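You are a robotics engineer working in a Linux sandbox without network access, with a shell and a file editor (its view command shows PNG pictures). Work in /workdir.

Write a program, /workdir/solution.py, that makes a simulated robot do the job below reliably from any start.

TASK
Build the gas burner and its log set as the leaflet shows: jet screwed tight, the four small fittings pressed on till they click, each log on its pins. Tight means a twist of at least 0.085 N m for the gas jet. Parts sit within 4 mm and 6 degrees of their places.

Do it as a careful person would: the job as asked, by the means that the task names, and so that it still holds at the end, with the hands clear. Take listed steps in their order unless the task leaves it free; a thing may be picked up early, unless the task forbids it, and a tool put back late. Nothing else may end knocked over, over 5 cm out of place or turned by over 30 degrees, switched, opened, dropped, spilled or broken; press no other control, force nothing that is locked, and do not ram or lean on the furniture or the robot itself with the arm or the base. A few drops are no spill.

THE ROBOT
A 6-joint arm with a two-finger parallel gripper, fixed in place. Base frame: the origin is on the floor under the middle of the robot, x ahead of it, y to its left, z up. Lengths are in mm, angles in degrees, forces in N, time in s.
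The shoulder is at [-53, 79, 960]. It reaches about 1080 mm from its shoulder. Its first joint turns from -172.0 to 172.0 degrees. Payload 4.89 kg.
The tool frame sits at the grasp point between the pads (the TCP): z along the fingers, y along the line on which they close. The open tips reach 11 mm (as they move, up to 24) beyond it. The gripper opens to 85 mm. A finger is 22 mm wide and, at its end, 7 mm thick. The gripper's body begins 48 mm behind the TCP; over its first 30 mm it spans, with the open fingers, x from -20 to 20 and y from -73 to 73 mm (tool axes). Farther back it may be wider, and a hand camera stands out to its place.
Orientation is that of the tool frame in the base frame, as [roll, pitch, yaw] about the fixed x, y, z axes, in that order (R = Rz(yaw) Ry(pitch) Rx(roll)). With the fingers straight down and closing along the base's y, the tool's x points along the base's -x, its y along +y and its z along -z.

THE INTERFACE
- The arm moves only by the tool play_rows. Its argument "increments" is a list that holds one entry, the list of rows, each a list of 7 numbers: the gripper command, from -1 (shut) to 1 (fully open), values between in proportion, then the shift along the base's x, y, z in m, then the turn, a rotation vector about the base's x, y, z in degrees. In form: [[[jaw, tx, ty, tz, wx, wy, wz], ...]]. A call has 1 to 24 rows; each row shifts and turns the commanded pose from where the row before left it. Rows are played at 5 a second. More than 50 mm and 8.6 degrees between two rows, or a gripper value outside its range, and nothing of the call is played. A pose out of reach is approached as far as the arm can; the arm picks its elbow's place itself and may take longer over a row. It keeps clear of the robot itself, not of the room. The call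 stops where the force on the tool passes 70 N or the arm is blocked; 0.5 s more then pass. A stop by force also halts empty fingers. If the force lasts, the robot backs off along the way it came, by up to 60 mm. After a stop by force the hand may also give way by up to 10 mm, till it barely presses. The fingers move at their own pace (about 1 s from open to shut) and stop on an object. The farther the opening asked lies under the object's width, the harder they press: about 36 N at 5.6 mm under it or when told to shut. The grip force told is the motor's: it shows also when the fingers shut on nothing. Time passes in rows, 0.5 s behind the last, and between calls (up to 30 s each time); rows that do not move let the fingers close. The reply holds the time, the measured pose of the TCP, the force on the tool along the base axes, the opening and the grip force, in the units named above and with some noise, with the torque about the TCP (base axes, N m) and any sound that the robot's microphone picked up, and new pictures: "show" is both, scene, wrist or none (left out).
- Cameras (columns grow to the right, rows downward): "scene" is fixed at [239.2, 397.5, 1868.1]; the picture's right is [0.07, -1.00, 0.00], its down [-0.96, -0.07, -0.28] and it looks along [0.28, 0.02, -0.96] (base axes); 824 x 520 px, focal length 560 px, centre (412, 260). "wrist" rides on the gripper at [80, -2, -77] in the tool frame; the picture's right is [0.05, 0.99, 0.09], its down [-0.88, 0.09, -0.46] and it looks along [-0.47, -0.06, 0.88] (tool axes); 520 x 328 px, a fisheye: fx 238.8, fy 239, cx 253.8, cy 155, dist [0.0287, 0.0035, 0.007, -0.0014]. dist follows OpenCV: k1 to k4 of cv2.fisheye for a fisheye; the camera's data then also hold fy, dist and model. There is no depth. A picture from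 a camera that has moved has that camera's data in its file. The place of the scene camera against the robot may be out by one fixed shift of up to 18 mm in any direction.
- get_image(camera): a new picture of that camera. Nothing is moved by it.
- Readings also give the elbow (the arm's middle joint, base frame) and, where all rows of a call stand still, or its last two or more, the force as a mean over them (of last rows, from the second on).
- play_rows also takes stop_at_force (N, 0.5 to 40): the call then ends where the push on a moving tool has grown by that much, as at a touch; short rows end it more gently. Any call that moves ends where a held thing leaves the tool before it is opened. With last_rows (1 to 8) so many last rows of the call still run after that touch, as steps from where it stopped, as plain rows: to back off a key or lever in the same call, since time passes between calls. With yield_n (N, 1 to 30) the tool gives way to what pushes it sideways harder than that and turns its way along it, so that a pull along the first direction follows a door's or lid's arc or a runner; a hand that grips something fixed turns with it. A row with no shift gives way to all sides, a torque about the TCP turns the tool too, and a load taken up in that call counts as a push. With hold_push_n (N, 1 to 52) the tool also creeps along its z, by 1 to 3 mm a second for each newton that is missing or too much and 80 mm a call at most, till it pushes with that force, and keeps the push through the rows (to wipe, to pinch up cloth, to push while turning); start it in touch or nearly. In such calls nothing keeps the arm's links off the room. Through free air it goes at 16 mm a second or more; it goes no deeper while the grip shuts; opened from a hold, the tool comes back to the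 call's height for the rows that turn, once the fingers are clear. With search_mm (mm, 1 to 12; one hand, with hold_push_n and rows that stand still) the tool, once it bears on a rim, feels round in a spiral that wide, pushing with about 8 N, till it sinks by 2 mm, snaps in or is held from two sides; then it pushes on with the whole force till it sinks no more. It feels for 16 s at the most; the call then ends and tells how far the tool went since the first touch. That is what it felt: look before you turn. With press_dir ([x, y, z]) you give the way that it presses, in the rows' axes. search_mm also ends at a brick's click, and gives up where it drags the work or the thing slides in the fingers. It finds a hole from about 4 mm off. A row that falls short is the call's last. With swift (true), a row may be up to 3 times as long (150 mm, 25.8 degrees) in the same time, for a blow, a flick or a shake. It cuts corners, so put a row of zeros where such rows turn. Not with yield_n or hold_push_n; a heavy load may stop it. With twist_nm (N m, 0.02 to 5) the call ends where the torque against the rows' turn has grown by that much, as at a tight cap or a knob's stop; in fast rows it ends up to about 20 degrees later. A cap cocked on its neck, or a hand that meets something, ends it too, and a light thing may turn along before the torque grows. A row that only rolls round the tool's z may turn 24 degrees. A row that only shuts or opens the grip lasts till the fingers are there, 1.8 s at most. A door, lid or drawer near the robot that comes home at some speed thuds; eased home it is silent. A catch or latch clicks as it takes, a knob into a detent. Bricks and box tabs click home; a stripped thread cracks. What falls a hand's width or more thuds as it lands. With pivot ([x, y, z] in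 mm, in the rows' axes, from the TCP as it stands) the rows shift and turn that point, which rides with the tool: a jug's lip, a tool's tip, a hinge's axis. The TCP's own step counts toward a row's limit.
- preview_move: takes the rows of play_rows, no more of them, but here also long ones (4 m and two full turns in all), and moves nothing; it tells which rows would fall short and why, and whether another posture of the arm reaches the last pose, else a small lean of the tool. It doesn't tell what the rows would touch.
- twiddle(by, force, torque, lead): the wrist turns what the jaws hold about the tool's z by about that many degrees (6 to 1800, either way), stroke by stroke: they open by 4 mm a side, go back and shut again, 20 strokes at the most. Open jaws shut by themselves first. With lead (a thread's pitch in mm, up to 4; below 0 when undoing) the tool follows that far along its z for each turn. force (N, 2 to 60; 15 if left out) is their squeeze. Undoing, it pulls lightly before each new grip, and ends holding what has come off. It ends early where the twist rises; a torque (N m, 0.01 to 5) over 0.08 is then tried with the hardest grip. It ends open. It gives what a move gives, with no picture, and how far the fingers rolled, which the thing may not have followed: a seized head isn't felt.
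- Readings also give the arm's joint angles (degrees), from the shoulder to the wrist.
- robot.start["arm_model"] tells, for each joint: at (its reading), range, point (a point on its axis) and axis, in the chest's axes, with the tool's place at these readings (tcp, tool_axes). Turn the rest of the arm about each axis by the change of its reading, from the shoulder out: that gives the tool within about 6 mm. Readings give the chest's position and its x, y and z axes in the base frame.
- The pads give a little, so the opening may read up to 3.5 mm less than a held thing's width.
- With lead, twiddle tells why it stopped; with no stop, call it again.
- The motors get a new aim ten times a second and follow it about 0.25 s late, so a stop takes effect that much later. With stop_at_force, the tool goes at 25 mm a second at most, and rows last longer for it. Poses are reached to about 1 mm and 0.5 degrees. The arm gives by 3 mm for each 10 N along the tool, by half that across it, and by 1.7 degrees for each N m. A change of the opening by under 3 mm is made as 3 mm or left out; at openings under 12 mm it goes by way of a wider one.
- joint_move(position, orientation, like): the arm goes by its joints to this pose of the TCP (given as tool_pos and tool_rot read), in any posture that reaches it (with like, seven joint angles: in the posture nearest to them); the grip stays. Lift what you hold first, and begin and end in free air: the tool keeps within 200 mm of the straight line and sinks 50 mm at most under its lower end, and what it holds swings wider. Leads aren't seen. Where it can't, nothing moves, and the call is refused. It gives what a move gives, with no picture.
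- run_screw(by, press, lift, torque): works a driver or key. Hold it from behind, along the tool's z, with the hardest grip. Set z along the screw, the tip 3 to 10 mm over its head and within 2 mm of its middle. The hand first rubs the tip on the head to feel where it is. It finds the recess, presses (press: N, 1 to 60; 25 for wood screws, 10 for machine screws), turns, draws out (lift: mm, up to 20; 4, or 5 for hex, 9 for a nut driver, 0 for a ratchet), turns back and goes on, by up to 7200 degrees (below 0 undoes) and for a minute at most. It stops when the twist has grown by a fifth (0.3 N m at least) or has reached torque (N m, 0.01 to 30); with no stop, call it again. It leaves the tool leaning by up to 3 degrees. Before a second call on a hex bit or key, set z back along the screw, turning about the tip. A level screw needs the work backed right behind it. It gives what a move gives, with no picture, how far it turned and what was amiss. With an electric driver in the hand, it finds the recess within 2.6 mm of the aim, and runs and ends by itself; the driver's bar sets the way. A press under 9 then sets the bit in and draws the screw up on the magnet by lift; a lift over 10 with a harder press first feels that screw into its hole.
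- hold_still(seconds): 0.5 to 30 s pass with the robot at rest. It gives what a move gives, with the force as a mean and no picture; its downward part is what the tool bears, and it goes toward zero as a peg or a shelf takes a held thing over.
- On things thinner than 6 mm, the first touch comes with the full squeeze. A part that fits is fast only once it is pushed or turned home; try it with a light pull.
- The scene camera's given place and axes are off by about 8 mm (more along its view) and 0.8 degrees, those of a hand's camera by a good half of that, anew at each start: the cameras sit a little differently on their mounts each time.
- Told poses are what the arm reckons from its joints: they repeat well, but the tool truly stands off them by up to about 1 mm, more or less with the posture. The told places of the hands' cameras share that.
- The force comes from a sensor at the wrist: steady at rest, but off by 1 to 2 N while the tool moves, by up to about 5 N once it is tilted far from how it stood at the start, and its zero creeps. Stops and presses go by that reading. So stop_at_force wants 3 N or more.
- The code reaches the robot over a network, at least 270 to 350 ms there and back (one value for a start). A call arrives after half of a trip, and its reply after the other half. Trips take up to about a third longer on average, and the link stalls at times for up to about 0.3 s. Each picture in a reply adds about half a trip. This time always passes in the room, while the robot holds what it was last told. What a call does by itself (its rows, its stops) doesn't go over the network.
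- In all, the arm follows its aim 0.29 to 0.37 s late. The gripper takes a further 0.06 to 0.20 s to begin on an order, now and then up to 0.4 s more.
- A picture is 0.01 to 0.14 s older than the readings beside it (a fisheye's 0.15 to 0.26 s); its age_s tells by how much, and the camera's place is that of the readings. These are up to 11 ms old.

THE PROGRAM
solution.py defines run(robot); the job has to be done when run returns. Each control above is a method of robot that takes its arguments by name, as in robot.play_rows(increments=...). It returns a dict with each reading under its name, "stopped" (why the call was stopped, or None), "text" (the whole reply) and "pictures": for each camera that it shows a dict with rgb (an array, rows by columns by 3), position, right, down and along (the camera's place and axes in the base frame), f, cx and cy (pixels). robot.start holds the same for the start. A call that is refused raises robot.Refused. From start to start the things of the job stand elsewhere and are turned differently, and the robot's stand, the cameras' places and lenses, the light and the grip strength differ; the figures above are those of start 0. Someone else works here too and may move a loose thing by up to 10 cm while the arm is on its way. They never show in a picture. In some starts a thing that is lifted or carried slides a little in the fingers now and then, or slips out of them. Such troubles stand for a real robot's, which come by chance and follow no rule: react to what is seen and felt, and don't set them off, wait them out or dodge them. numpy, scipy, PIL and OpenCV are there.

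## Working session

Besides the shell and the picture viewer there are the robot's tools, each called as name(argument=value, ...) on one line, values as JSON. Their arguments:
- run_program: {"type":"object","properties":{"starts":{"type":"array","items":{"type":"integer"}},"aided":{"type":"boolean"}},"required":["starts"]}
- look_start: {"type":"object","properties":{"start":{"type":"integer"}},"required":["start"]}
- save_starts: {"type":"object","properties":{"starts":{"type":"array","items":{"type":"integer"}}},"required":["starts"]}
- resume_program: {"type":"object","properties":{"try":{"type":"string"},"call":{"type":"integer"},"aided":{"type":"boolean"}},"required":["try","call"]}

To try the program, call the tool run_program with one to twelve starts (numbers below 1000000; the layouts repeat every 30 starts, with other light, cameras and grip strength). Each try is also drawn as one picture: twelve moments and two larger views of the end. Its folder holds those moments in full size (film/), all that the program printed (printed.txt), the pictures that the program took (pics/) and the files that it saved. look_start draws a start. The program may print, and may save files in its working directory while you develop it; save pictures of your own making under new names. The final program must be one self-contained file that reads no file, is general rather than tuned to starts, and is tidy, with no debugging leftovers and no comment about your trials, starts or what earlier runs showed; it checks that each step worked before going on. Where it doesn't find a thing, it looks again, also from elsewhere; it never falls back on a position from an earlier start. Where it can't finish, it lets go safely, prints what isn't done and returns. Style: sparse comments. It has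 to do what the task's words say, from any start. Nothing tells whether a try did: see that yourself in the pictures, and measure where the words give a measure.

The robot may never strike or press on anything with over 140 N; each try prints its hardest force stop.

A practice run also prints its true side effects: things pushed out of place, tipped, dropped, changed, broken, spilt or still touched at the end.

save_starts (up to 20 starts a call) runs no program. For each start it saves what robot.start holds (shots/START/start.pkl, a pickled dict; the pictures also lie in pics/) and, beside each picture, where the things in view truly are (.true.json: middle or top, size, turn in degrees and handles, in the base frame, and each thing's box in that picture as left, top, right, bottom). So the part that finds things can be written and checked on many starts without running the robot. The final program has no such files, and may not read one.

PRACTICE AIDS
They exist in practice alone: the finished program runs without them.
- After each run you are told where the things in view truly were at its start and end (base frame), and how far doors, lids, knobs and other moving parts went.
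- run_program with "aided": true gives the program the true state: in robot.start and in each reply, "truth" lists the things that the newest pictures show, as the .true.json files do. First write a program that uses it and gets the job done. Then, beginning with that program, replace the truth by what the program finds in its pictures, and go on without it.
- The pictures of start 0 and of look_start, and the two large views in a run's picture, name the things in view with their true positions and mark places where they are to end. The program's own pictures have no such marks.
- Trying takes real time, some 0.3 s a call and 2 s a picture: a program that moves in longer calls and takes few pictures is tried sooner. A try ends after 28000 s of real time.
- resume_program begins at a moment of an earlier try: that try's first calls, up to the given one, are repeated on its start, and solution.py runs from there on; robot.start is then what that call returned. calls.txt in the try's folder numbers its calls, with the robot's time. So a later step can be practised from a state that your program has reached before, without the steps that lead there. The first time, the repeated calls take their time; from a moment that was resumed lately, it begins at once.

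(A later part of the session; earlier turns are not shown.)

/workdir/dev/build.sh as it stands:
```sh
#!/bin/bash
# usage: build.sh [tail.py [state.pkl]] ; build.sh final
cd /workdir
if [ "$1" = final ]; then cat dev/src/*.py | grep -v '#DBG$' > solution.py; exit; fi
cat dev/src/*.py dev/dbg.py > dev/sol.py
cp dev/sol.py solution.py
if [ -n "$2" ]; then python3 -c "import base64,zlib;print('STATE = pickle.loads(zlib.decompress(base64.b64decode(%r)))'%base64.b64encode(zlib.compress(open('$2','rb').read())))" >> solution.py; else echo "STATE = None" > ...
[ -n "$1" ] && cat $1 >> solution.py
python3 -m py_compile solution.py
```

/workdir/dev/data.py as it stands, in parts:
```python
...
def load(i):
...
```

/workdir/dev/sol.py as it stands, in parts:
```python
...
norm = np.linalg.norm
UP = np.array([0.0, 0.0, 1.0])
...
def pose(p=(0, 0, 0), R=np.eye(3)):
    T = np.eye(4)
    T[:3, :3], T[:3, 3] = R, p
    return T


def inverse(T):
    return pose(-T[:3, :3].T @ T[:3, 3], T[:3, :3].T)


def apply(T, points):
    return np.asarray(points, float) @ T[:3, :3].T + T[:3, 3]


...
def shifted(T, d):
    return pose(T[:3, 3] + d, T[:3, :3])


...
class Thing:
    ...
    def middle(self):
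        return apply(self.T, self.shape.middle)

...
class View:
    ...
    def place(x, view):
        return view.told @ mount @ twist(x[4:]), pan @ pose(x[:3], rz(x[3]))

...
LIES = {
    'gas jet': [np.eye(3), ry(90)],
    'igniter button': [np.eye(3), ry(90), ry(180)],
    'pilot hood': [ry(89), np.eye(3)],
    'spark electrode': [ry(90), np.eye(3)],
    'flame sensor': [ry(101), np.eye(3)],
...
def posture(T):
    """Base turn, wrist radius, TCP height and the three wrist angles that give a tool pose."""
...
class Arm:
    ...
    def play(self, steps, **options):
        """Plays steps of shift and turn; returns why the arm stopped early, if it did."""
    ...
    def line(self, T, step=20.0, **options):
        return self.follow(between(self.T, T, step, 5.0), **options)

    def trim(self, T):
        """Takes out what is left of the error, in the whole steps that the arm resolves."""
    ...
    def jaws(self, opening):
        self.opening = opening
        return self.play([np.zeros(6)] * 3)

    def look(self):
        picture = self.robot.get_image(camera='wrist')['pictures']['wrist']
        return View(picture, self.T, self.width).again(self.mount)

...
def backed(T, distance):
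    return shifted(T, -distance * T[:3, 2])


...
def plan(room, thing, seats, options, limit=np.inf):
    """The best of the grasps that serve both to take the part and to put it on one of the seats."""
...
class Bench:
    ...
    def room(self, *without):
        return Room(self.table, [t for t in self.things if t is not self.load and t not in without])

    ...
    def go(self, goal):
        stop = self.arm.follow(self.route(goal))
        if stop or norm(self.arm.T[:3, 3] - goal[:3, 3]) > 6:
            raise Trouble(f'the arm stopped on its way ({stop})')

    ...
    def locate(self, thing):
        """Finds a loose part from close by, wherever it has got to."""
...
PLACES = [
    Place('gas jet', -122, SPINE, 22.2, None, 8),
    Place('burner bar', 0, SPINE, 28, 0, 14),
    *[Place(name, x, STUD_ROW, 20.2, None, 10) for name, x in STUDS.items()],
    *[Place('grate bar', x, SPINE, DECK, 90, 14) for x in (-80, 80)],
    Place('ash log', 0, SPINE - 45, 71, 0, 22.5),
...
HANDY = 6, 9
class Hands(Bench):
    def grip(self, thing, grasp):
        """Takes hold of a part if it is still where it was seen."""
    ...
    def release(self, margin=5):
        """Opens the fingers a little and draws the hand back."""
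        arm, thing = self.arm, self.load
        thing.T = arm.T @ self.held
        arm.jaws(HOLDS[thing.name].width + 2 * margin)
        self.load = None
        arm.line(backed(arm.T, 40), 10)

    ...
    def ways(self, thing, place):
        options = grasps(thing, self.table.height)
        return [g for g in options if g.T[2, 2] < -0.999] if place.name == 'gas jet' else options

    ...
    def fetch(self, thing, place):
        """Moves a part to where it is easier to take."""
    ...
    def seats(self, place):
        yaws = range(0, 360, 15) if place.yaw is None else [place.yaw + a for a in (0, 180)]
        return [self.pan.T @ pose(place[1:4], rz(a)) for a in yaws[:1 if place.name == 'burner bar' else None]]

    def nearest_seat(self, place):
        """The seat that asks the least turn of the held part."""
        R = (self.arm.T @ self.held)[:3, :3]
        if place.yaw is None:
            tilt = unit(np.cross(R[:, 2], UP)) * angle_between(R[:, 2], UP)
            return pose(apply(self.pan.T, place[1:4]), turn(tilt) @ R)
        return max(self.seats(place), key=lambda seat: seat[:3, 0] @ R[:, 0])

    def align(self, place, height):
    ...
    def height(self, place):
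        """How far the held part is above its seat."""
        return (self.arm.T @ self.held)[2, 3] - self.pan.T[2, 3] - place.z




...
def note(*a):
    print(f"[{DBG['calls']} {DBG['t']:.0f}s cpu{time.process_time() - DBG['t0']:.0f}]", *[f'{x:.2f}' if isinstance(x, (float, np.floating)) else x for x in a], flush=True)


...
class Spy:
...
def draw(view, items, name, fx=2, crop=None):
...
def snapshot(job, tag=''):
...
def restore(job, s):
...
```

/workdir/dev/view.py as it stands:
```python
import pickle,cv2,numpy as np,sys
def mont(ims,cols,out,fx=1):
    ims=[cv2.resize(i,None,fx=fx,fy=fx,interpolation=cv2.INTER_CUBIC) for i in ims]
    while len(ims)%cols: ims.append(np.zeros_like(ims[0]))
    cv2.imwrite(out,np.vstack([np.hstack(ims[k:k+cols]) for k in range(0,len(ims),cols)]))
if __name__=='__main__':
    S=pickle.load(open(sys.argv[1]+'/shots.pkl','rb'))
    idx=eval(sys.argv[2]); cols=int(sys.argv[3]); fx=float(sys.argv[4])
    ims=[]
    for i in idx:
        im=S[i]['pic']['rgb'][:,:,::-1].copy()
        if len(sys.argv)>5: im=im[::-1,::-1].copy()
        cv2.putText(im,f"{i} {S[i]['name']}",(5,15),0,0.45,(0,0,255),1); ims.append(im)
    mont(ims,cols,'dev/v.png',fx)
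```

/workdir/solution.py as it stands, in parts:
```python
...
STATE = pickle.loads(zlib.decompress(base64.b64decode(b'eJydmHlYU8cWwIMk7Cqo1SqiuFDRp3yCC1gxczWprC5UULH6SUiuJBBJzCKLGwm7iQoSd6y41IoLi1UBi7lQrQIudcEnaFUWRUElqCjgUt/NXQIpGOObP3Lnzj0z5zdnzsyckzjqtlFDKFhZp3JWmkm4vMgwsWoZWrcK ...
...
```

resume_program(try="013_start0", call=37, aided=true)

```text
start 0: the program ran to its end; ended at 288 s after 46 calls; force stops 0; side effects: none; picture: runs/015_start0/film.png
truly, at the start (base frame, mm): burner bar middle [358.0, 583.0, 753.0], turned 38.0 degrees; grate bar middle [644.0, 172.0, 777.0], turned -55.0 degrees; grate bar middle [684.0, 84.0, 777.0], turned 147.0 degrees; oak log middle [347.0, 880.0, 763.0], turned 57.0 degrees; ash log middle [300.0, 670.0, 763.0], turned -119.0 degrees; birch log middle [758.0, 82.0, 750.0], turned -135.0 degrees; charred log middle [733.0, 479.0, 750.0], turned 140.0 degrees; birch log middle [863.0, 312.0, 750.0], turned -46.0 degrees; gas jet middle [510.0, 183.0, 748.0], turned 144.0 degrees; pilot hood middle [882.0, 36.0, 747.0], turned 69.0 degrees; spark electrode middle [790.0, 294.0, 747.0], turned -168.0 degrees; flame sensor middle [486.0, 270.0, 745.0], turned -173.0 degrees; igniter button middle [564.0, 219.0, 749.0], turned -146.0 degrees; wooden rest middle [341.0, 561.0, 742.0], turned -49.0 degrees; burner pan middle [541.0, 431.0, 763.0], turned -52.0 degrees
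truly, at the end (base frame, mm): burner bar middle [358.0, 583.0, 753.0], turned 38.0 degrees; grate bar middle [644.0, 172.0, 777.0], turned -55.0 degrees; grate bar middle [684.0, 84.0, 777.0], turned 147.0 degrees; oak log middle [347.0, 880.0, 763.0], turned 57.0 degrees; ash log middle [300.0, 670.0, 763.0], turned -119.0 degrees; birch log middle [758.0, 82.0, 750.0], turned -135.0 degrees; charred log middle [733.0, 479.0, 750.0], turned 140.0 degrees; birch log middle [863.0, 312.0, 750.0], turned -46.0 degrees; gas jet middle [480.0, 539.0, 770.0], turned 76.0 degrees; pilot hood middle [882.0, 36.0, 747.0], turned 69.0 degrees; spark electrode middle [790.0, 294.0, 747.0], turned -168.0 degrees; igniter button middle [564.0, 219.0, 749.0], turned -146.0 degrees; burner pan middle [541.0, 431.0, 763.0], turned -52.0 degrees; wooden rest middle [341.0, 561.0, 742.0], turned -49.0 degrees; leaflet middle [828.0, 665.0, 871.0], turned -56.0 degrees
 -0.15] [-0.    0.    0.03] 0.75
[67 176s cpu7] measure [ 0.4  -0.04  0.18] [ 0.01  0.01 -0.03] 0.91
[67 176s cpu7] aligned 0.36 [-0.08 -0.11  0.34] [0.21 0.18 0.  ]
[67 176s cpu7] snapshot 
[68 178s cpu7] 10.14 [0.6 0.  0.1] [ 0.    0.1  -0.01] 17.90
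[69 179s cpu7] 9.24 [ 0.4 -0.3  0.1] [ 0.06  0.07 -0.01] 17.90
[70 181s cpu7] 7.94 [ 0.4  0.3 -0.2] [-0.04  0.07  0.  ] 17.90
[71 182s cpu7] 7.14 [0.6 0.2 0.1] [-0.02  0.09  0.  ] 17.90
[72 184s cpu7] 6.24 [0.4 0.1 0. ] [-0.02  0.08 -0.01] 17.90
[73 186s cpu7] 4.94 [ 0.6 -0.2  0.5] [ 0.03  0.11 -0.01] 17.90
[74 187s cpu7] 3.84 [ 0.7 -1.7  0. ] [0.   0.09 0.01] 17.90
[75 189s cpu7] 3.84 [ 0.6 -0.7  2.9] [0.01 0.13 0.  ] 17.90
[76 190s cpu7] 3.84 [ 0.1 -0.9  5.3] [-0.05  0.14  0.  ] 17.90
[77 190s cpu7] snapshot 
[78 220s cpu7]    > twiddle None {'fingers rolled': 360.0, 'strokes': 4} [0.0, -0.2, -0.3] 28.20
[78 220s cpu7] time_s: 219.8
tool_pos: [480.6, 538.8, 789.0]
tool_rot: [179.4, -0.6, -142.5]
ft_force: [0.0, -0.2, -0.3]
mean force: [-0.11, -0.3, -0.09]
ft_torque: [0.03, -0.01, -0.01]
width: 28.2
gripper_force: 0.0
joint angles: [40.5, 40.0, 0.0, 90.3, 129.7, 89.3, 2.9]
elbow: [263.0, 183.1, 1285.9]
chest position: [0.1, 0.1, 959.9]
chest axes: [[1.0, 0.0, 0.0], [0.0, 1.0, 0.0], [0.0, 0.0, 1.0]]
fingers rolled: 360.0
strokes: 4 2.84
[80 250s cpu7]    > twiddle None {'fingers rolled': 360.0, 'strokes': 4} [0.0, 0.2, 0.0] 28.20
[80 250s cpu7] time_s: 250.0
tool_pos: [480.5, 538.6, 788.5]
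tool_rot: [179.3, -0.8, -142.5]
ft_force: [0.0, 0.2, 0.0]
mean force: [0.1, -0.17, 0.17]
ft_torque: [-0.03, 0.02, 0.0]
width: 28.2
gripper_force: 0.1
joint angles: [40.5, 40.1, 0.0, 90.2, 129.6, 89.3, 2.9]
elbow: [264.1, 183.0, 1285.1]
chest position: [0.1, 0.1, 959.9]
chest axes: [[1.0, 0.0, 0.0], [0.0, 1.0, 0.0], [0.0, 0.0, 1.0]]
fingers rolled: 360.0
strokes: 4 2.34
[82 287s cpu8]    > twiddle the twist at the wrist rose to the torque asked for {'fingers rolled': 331.0, 'strokes': 5} [0.2, -0.5, 0.0] 28.20
[82 287s cpu8] time_s: 287.0
tool_pos: [480.6, 538.7, 788.0]
tool_rot: [179.4, -1.3, -134.1]
ft_force: [0.2, -0.5, 0.0]
mean force: [0.31, -0.51, -0.04]
ft_torque: [0.08, 0.05, -0.01]
width: 28.2
gripper_force: 0.0
joint angles: [40.5, 40.3, 0.0, 89.7, 128.7, 89.5, -5.3]
elbow: [264.0, 184.1, 1283.9]
chest position: [0.1, 0.1, 959.9]
chest axes: [[1.0, 0.0, 0.0], [0.0, 1.0, 0.0], [0.0, 0.0, 1.0]]
fingers rolled: 331.0
strokes: 5
stopped: the twist at the wrist rose to the torque asked for 1.84
[83 287s cpu8] snapshot
```

```bash
cd /workdir; head -30 runs/015_start0/printed.txt; ls runs/015_start0; cat > dev/mj.py <<'E'
import sys,glob,cv2; sys.path.insert(0,'dev')
from view import mont
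fs=[f for p in sys.argv[3:] for f in sorted(glob.glob(p))]
ims=[]
for f in fs:
    im=cv2.imread(f); cv2.putText(im,f.split('/')[-1],(5,25),0,0.8,(0,0,255),2); ims.append(im)
mont(ims,int(sys.argv[1]),'dev/v.png',float(sys.argv[2]))
E
python3 dev/mj.py 2 0.9 'runs/015_start0/d006[5-7]*align.jpg' 'runs/015_start0/d*touch.jpg' 'runs/015_start0/d0083*' 'runs/015_start0/d*last.jpg'
```

```text
[37 104s cpu6] fetch gas jet (np.float64(5.031899127204262), array([ 13., 470., 766.,  -0., 105., -89.]), array([720.89, -88.64, 738.25]))
[41 122s cpu6] last look 0.88 [ 0.24  0.03 -0.  ] off [-0.5 -0.2 -0.2] yaw 140.0 tilt 0
[46 131s cpu6] gripped 17.90 [0.7 0.  0.3] [ 0.31 -0.51  0.03]
[47 133s cpu6] lifted 17.90 [ 0.6 -0.3 -1.2] [ 0.04  0.08 -0.03]
[50 142s cpu6] measure [-0.1   0.06  0.83] [ 0.01 -1.4   0.  ] 0.95
[52 147s cpu6]    > play_rows stopped in row 6: the force on the tool changed by as much as was asked; the commanded pose now lies on the row's line, as far along as the tool got {'stopped in row 6': "the force on the tool changed by as much as was asked; the commanded pose now lies on the row's line, as far along as the tool got"} [-0.1, -0.7, 1.6] 17.90
[52 147s cpu6] put 0.40 [-0.1 -0.7  1.6]
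[56 152s cpu6] spot gas jet 1.25 off [-0.5  0.2 -0.2] yaw -78.0 tilt 0
[56 152s cpu7] [-19.26 552.87 764.65   0.    90.    85.35] 0.00
[59 158s cpu7] last look 0.87 [ 0.29  0.39 -0.  ] off [-0.2  0.6 -0.2] yaw -78.0 tilt 0
[61 163s cpu7] gripped 17.90 [ 0.2 -0.1  0.1] [-0.03  0.   -0.55]
[62 164s cpu7] lifted 17.90 [ 0.1 -0.1 -0.3] [ 0.01  0.02 -0.03]
[65 174s cpu7] register [0.06 0.32 0.15] [-0.    0.01  0.04] 0.83
[65 174s cpu7] measure [-0.82  0.   -0.32] [ 0.02 -0.3  -0.02] 0.82
[66 176s cpu7] aligned 3.28 [ 0.07 -0.06  0.36] [ 0.22  0.17 -0.  ]
[67 176s cpu7] register [-0.09 -0.19 -0.15] [-0.    0.    0.03] 0.75
[67 176s cpu7] measure [ 0.4  -0.04  0.18] [ 0.01  0.01 -0.03] 0.91
[67 176s cpu7] aligned 0.36 [-0.08 -0.11  0.34] [0.21 0.18 0.  ]
[67 176s cpu7] snapshot 
[68 178s cpu7] 10.14 [0.6 0.  0.1] [ 0.    0.1  -0.01] 17.90
[69 179s cpu7] 9.24 [ 0.4 -0.3  0.1] [ 0.06  0.07 -0.01] 17.90
[70 181s cpu7] 7.94 [ 0.4  0.3 -0.2] [-0.04  0.07  0.  ] 17.90
[71 182s cpu7] 7.14 [0.6 0.2 0.1] [-0.02  0.09  0.  ] 17.90
[72 184s cpu7] 6.24 [0.4 0.1 0. ] [-0.02  0.08 -0.01] 17.90
[73 186s cpu7] 4.94 [ 0.6 -0.2  0.5] [ 0.03  0.11 -0.01] 17.90
[74 187s cpu7] 3.84 [ 0.7 -1.7  0. ] [0.   0.09 0.01] 17.90
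[75 189s cpu7] 3.84 [ 0.6 -0.7  2.9] [0.01 0.13 0.  ] 17.90
[76 190s cpu7] 3.84 [ 0.1 -0.9  5.3] [-0.05  0.14  0.  ] 17.90
[77 190s cpu7] snapshot 
[78 220s cpu7]    > twiddle None {'fingers rolled': 360.0, 'strokes': 4} [0.0, -0.2, -0.3] 28.20
calls.txt
d0041_last.jpg
d0059_last.jpg
d0065_align.jpg
d0067_align.jpg
d0077_touch.jpg
d0079_tw.jpg
d0081_tw.jpg
d0083_tw.jpg
film
film.png
log.pkl
pics
printed.txt
s0067.pkl
s0077.pkl
s0083.pkl
solution.py
```

View /workdir/dev/v.png

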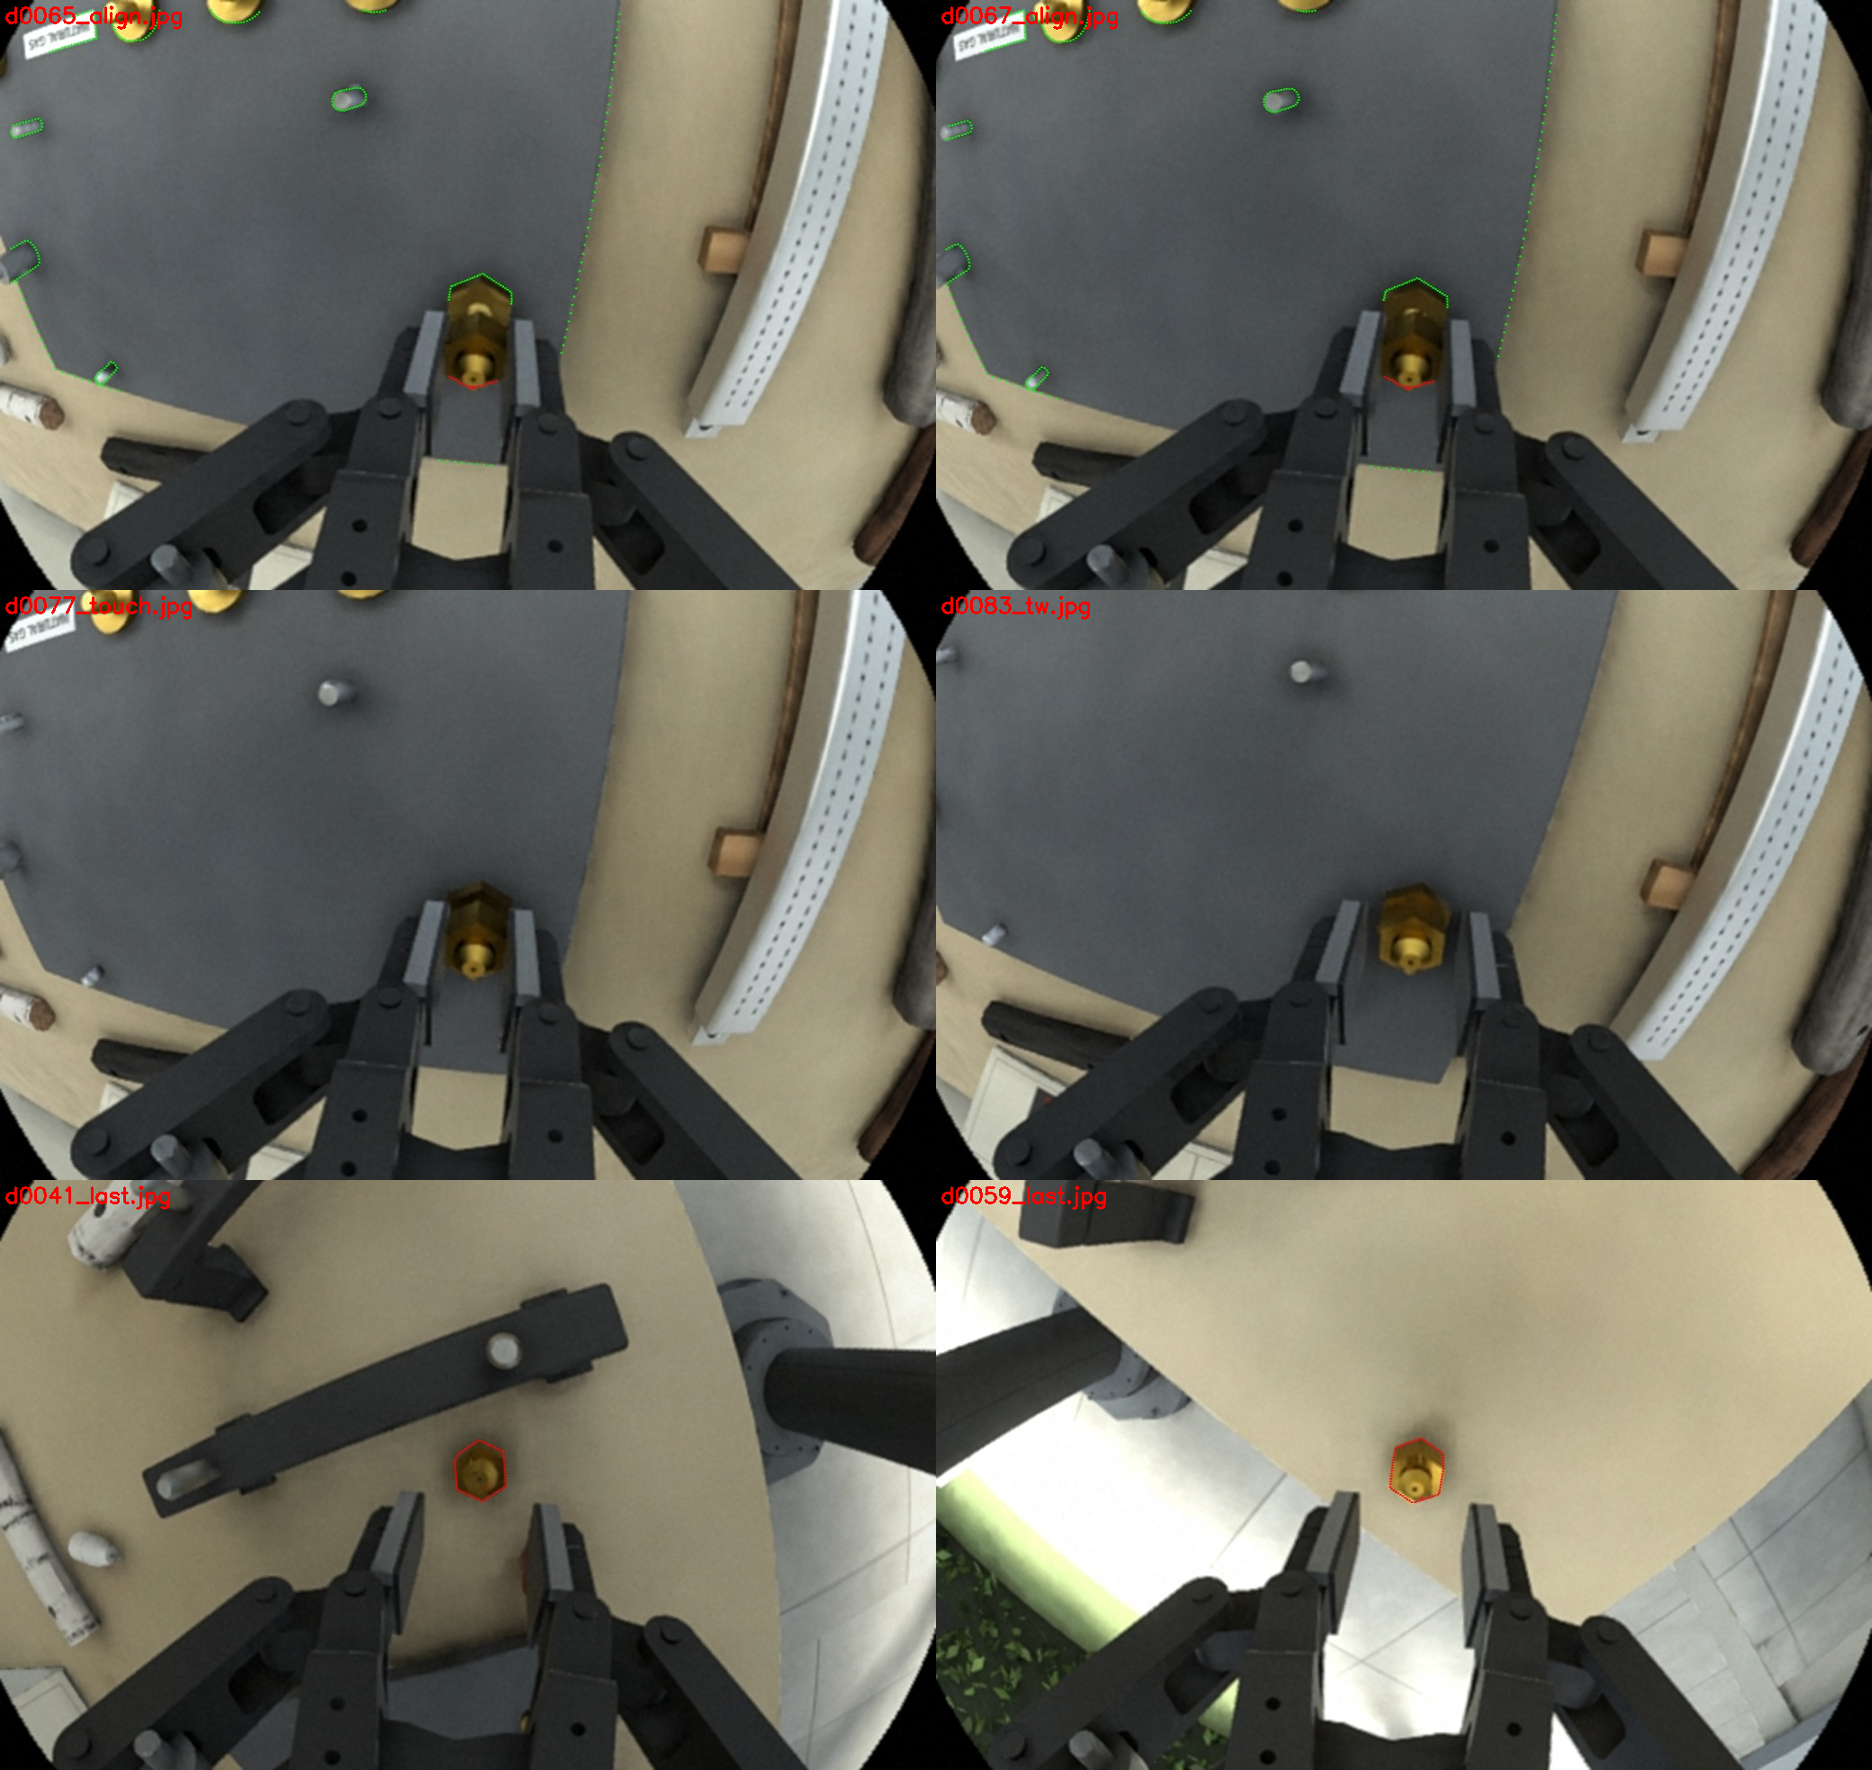

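```bash
cd /workdir; tail -3 runs/015_start0/calls.txt; head -2 runs/015_start0/calls.txt; cat > dev/e1.py <<'E'


def run(robot):
    job = Hands(Spy(robot)); arm = job.arm
    restore(job, STATE)
    arm.jaws(0)
    note(arm.width, arm.torque)
    for k in range(24):
        arm.play([[0, 0, 0, 0, 0, -1]] + [np.zeros(6)] * 2)
        note(k, arm.reply['tool_rot'], arm.torque, arm.force, arm.width)
E
dev/build.sh dev/e1.py runs/015_start0/s0083.pkl
```

```text
81 250.4 s get_image
82 287.0 s twiddle
83 287.3 s get_image
1 5.7 s play_rows
2 7.0 s play_rows
```

resume_program(try="015_start0", call=83, aided=true)

```text
start 0: the program ran to its end; ended at 327 s after 25 calls; force stops 0; side effects: gas jet is still touched; picture: runs/016_start0/film.png
truly, at the start (base frame, mm): burner bar middle [358.0, 583.0, 753.0], turned 38.0 degrees; grate bar middle [644.0, 172.0, 777.0], turned -55.0 degrees; grate bar middle [684.0, 84.0, 777.0], turned 147.0 degrees; oak log middle [347.0, 880.0, 763.0], turned 57.0 degrees; ash log middle [300.0, 670.0, 763.0], turned -119.0 degrees; birch log middle [758.0, 82.0, 750.0], turned -135.0 degrees; charred log middle [733.0, 479.0, 750.0], turned 140.0 degrees; birch log middle [863.0, 312.0, 750.0], turned -46.0 degrees; gas jet middle [510.0, 183.0, 748.0], turned 144.0 degrees; pilot hood middle [882.0, 36.0, 747.0], turned 69.0 degrees; spark electrode middle [790.0, 294.0, 747.0], turned -168.0 degrees; flame sensor middle [486.0, 270.0, 745.0], turned -173.0 degrees; igniter button middle [564.0, 219.0, 749.0], turned -146.0 degrees; wooden rest middle [341.0, 561.0, 742.0], turned -49.0 degrees; burner pan middle [541.0, 431.0, 763.0], turned -52.0 degrees
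truly, at the end (base frame, mm): burner bar middle [358.0, 583.0, 753.0], turned 38.0 degrees; grate bar middle [644.0, 172.0, 777.0], turned -55.0 degrees; grate bar middle [684.0, 84.0, 777.0], turned 147.0 degrees; oak log middle [347.0, 880.0, 763.0], turned 57.0 degrees; ash log middle [300.0, 670.0, 763.0], turned -119.0 degrees; birch log middle [758.0, 82.0, 750.0], turned -135.0 degrees; charred log middle [733.0, 479.0, 750.0], turned 140.0 degrees; birch log middle [863.0, 312.0, 750.0], turned -46.0 degrees; gas jet middle [480.0, 538.0, 770.0], turned 68.0 degrees; pilot hood middle [882.0, 36.0, 747.0], turned 69.0 degrees; spark electrode middle [790.0, 294.0, 747.0], turned -168.0 degrees; flame sensor middle [486.0, 270.0, 745.0], turned -173.0 degrees; igniter button middle [564.0, 219.0, 749.0], turned -146.0 degrees; burner pan middle [541.0, 431.0, 763.0], turned -52.0 degrees; wooden rest middle [341.0, 561.0, 742.0], turned -49.0 degrees; leaflet middle [828.0, 665.0, 871.0], turned -56.0 degrees
[84 289s cpu0] 17.90 [ 0.02  0.02 -0.01]
[85 290s cpu0] 0 [179.5, -1.2, -135.1] [0.03 0.02 0.11] [ 0.3 -0.1  0.4] 17.90
[86 292s cpu0] 1 [179.5, -1.2, -135.9] [ 0.01 -0.02  0.11] [-0.1 -0.1  0.4] 17.90
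[87 294s cpu0] 2 [179.5, -1.1, -136.9] [ 0.02 -0.01  0.14] [ 0.  -0.1  0.4] 17.90
[88 295s cpu0] 3 [179.6, -1.1, -138.0] [-0.03 -0.02  0.13] [-0.1  0.1  0.4] 17.90
[89 297s cpu0] 4 [179.6, -1.0, -138.8] [0.   0.02 0.12] [ 0.1 -0.1  0. ] 17.90
[90 298s cpu0] 5 [179.6, -1.0, -140.2] [-0.01 -0.02  0.13] [-0.2  0.1  0.3] 17.90
[91 300s cpu0] 6 [179.6, -1.0, -140.9] [ 0.   -0.05  0.13] [-0.5  0.   0. ] 17.90
[92 302s cpu0] 7 [179.4, -1.2, -142.0] [ 0.07 -0.01  0.13] [-0.2 -0.5  0. ] 17.90
[93 303s cpu0] 8 [179.5, -1.2, -142.9] [0.07 0.01 0.16] [ 0.  -0.6 -0.2] 17.90
[94 305s cpu0] 9 [179.6, -1.1, -143.7] [0.   0.   0.29] [ 0.1 -0.1  0. ] 17.90
[95 306s cpu0] 10 [179.6, -1.1, -144.6] [-0.02  0.02  0.36] [ 0.1  0.1 -0.3] 18.20
[96 308s cpu0] 11 [179.6, -1.1, -145.3] [-0.05  0.02  0.39] [ 0.2  0.3 -0.3] 18.20
[97 310s cpu0] 12 [179.6, -1.1, -146.5] [-0.05  0.01  0.51] [0.5 0.  0.3] 18.90
[98 311s cpu0] 13 [179.5, -1.0, -147.2] [0.05 0.02 0.47] [ 0.1 -0.1  0.3] 18.90
[99 313s cpu0] 14 [179.4, -0.9, -148.7] [0.   0.04 0.43] [ 0.5  0.  -0.2] 18.90
[100 314s cpu0] 15 [179.2, -1.3, -149.5] [-0.06 -0.04  0.42] [0.2 0.3 0.1] 19.20
[101 316s cpu0] 16 [179.3, -1.2, -150.5] [ 0.05 -0.03  0.44] [ 0.1 -0.3  0.1] 19.20
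[102 317s cpu0] 17 [179.3, -1.2, -151.5] [-0.04 -0.08  0.42] [-0.2  0.4  0.3] 19.20
[103 319s cpu0] 18 [179.3, -1.1, -152.5] [-0.05  0.    0.37] [0.  0.2 0.1] 19.50
[104 321s cpu0] 19 [179.4, -1.1, -153.5] [-0.05  0.02  0.4 ] [0.3 0.1 0.8] 19.50
[105 322s cpu0] 20 [179.3, -1.0, -154.5] [-0.01  0.04  0.38] [0.4 0.  0.2] 19.50
[106 324s cpu0] 21 [179.3, -0.9, -155.4] [0.   0.04 0.33] [ 0.4 -0.1  0.6] 19.80
[107 325s cpu0] 22 [179.3, -0.9, -156.6] [0.01 0.05 0.35] [ 0.5 -0.2  0.6] 19.80
[108 327s cpu0] 23 [179.2, -1.3, -157.6] [-0.08 -0.01  0.35] [0.3 0.  0.9] 19.80
```

```bash
cd /workdir; cat > dev/e1.py <<'E'


def carry(job, place, hover=40):
    thing = min((t for t in job.things if t.name == place.name and t not in job.mounted), key=lambda t: norm(t.middle() - job.pan.middle()))
    for _ in range(5):
        job.locate(thing)
        found = plan(job.room(), thing, job.seats(place), job.ways(thing, place), HANDY[thing.name in LIES] + 2)
        if not found:
            job.fetch(thing, place)
            continue
        note('plan', thing.name, found.cost, posture(found.grasp.T).round(), posture(found.seat @ inverse(thing.T) @ found.grasp.T).round())
        if job.grip(thing, found.grasp):
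            break
    job.go(shifted(found.seat, hover * UP) @ inverse(job.held))
    job.align(place, hover)
    job.arm.trim(shifted(job.nearest_seat(place), (place.entry + 3) * UP) @ inverse(job.held))
    job.align(place, place.entry + 3)
    snapshot(job)
    return thing


def creep(job, place, n, limit, step=1):
    arm = job.arm
    for k in range(n):
        arm.play([[0, 0, -step, 0, 0, 0]] + [np.zeros(6)] * 2)
        note(job.height(place), arm.force, arm.torque, arm.width)
        if arm.force[2] > limit: break
    draw(arm.look(), [], 'touch', 2)


def run(robot):
    job = Hands(Spy(robot)); arm = job.arm
    restore(job, STATE)
    job.load.T = pose(apply(job.pan.T, PLACES[0][1:4]), (arm.T @ job.held)[:3, :3])
    job.mounted.append(job.load); job.load = None
    arm.line(backed(arm.T, 40))
    thing = carry(job, PLACES[1])
    creep(job, PLACES[1], 30, 6)
    job.release(); job.mounted.append(thing)
    draw(arm.look(), [(thing.shape, thing.T)], 'after')
    snapshot(job)
    thing = carry(job, PLACES[2])
    creep(job, PLACES[2], 30, 50)
    snapshot(job)
E
dev/build.sh dev/e1.py runs/015_start0/s0083.pkl
```

```text
(no output)
```

resume_program(try="015_start0", call=83, aided=true)

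```text
start 0: the program crashed; ended at 345 s after 29 calls; force stops 0; side effects: none; picture: runs/017_start0/film.png
truly, at the start (base frame, mm): burner bar middle [358.0, 583.0, 753.0], turned 38.0 degrees; grate bar middle [644.0, 172.0, 777.0], turned -55.0 degrees; grate bar middle [684.0, 84.0, 777.0], turned 147.0 degrees; oak log middle [347.0, 880.0, 763.0], turned 57.0 degrees; ash log middle [300.0, 670.0, 763.0], turned -119.0 degrees; birch log middle [758.0, 82.0, 750.0], turned -135.0 degrees; charred log middle [733.0, 479.0, 750.0], turned 140.0 degrees; birch log middle [863.0, 312.0, 750.0], turned -46.0 degrees; gas jet middle [510.0, 183.0, 748.0], turned 144.0 degrees; pilot hood middle [882.0, 36.0, 747.0], turned 69.0 degrees; spark electrode middle [790.0, 294.0, 747.0], turned -168.0 degrees; flame sensor middle [486.0, 270.0, 745.0], turned -173.0 degrees; igniter button middle [564.0, 219.0, 749.0], turned -146.0 degrees; wooden rest middle [341.0, 561.0, 742.0], turned -49.0 degrees; burner pan middle [541.0, 431.0, 763.0], turned -52.0 degrees
truly, at the end (base frame, mm): burner bar middle [358.0, 583.0, 753.0], turned 38.0 degrees; grate bar middle [644.0, 172.0, 777.0], turned -55.0 degrees; grate bar middle [684.0, 84.0, 777.0], turned 147.0 degrees; oak log middle [347.0, 880.0, 763.0], turned 57.0 degrees; ash log middle [300.0, 670.0, 763.0], turned -119.0 degrees; birch log middle [758.0, 82.0, 750.0], turned -135.0 degrees; charred log middle [733.0, 479.0, 750.0], turned 140.0 degrees; birch log middle [863.0, 312.0, 750.0], turned -46.0 degrees; gas jet middle [480.0, 538.0, 770.0], turned 75.0 degrees; pilot hood middle [882.0, 36.0, 747.0], turned 69.0 degrees; spark electrode middle [790.0, 294.0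, 747.0], turned -168.0 degrees; flame sensor middle [486.0, 270.0, 745.0], turned -173.0 degrees; igniter button middle [564.0, 219.0, 749.0], turned -146.0 degrees; burner pan middle [541.0, 431.0, 763.0], turned -52.0 degrees; wooden rest middle [341.0, 561.0, 742.0], turned -49.0 degrees; leaflet middle [828.0, 665.0, 871.0], turned -56.0 degrees
[86 292s cpu1] spot burner bar 0.56 off [-2.3 -1.4 -4.4] yaw 38.0 tilt 0
[86 292s cpu1] plan burner bar 0.14 [ 51. 541. 770.   0.  90.  13.] [ 30. 539. 798.   2.  90.  82.]
[89 298s cpu1] last look 0.63 [ 0.47 -0.2   4.84] off [-1.8 -1.6  0.4] yaw 38.0 tilt 0
[91 302s cpu2] spot burner bar 0.72 off [-5.1 -4.1 -9.8] yaw 38.0 tilt 0
[91 302s cpu2] plan burner bar 0.24 [ 51. 533. 764.   1.  90.  13.] [ 30. 570. 798.  -4.  91.  83.]
[94 308s cpu2] last look 0.70 [-0.08  1.54  7.79] off [-5.2 -2.5 -2. ] yaw 38.0 tilt 0
[96 312s cpu2] spot burner bar 0.74 off [-5.1 -4.2 -9.7] yaw 38.0 tilt 0
[96 312s cpu2] plan burner bar 0.20 [ 51. 532. 764.   1.  90.  13.] [ 30. 567. 798.  -4.  90.  83.]
[99 317s cpu2] last look 0.67 [-0.27  1.68  7.49] off [-5.3 -2.5 -2.2] yaw 38.0 tilt 0
[101 321s cpu2] spot burner bar 0.68 off [-2.7 -2.5 -8.7] yaw 38.0 tilt 0
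[101 321s cpu3] plan burner bar 0.22 [ 51. 543. 765.  -1.  90.  13.] [ 30. 568. 798.  -4.  91.  83.]
[104 326s cpu3] last look 0.75 [-0.3   1.83  6.48] off [-3.  -0.7 -2.2] yaw 38.0 tilt 0
[106 330s cpu3] spot burner bar 0.71 off [-3.6 -3.  -8.9] yaw 38.0 tilt 0
[106 330s cpu3] plan burner bar 0.20 [ 51. 540. 765.  -0.  90.  13.] [ 30. 566. 798.  -3.  90.  83.]
[109 336s cpu3] last look 0.56 [ 0.66  1.46 11.96] off [-3.  -1.5  3.1] yaw 38.0 tilt 0
[112 345s cpu3] register [-0.24 -0.14 -0.21] [-0.    0.    0.15] 0.88
Traceback (most recent call last):
  File "solution.py", line 1400, in run
    thing = carry(job, PLACES[1])
  File "solution.py", line 1378, in carry
    job.align(place, hover)
    ~~~~~~~~~^^^^^^^^^^^^^^
  File "solution.py", line 1273, in align
    self.measure(view)
    ~~~~~~~~~~~~^^^^^^
  File "solution.py", line 1249, in measure
    T, agree = fit_pose(thing.shape, tool @ self.held, [view], (1.5, 0.6, 1, 0.7, 2, 1), self.scenery(thing),
                        ^^^^^^^^^^^
AttributeError: 'NoneType' object has no attribute 'shape'
```

```bash
cd /workdir; python3 dev/mj.py 2 0.9 runs/017_start0/d0089* runs/017_start0/d0099*; python3 - <<'E'
import cv2
a=cv2.imread('/workdir/dev/v.png'); b=cv2.resize(cv2.imread('/workdir/runs/017_start0/pics/'+sorted(__import__('os').listdir('/workdir/runs/017_start0/pics'))[5]),None,fx=1.8,fy=1.8,interpolation=cv2.INTER_CUBIC)
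import numpy as np
c=np.zeros_like(a); c[:b.shape[0],:b.shape[1]]=b[:a.shape[0]]
cv2.imwrite('/workdir/dev/v.png',np.vstack([a,c]))
E
ls runs/017_start0/pics | head -20
```

```text
110_wrist.json
110_wrist.png
113_wrist.json
113_wrist.png
116_wrist.json
116_wrist.png
119_wrist.json
119_wrist.png
122_wrist.json
122_wrist.png
124_wrist.json
124_wrist.png
127_wrist.json
127_wrist.png
130_wrist.json
130_wrist.png
133_wrist.json
133_wrist.png
135_wrist.json
135_wrist.png
```

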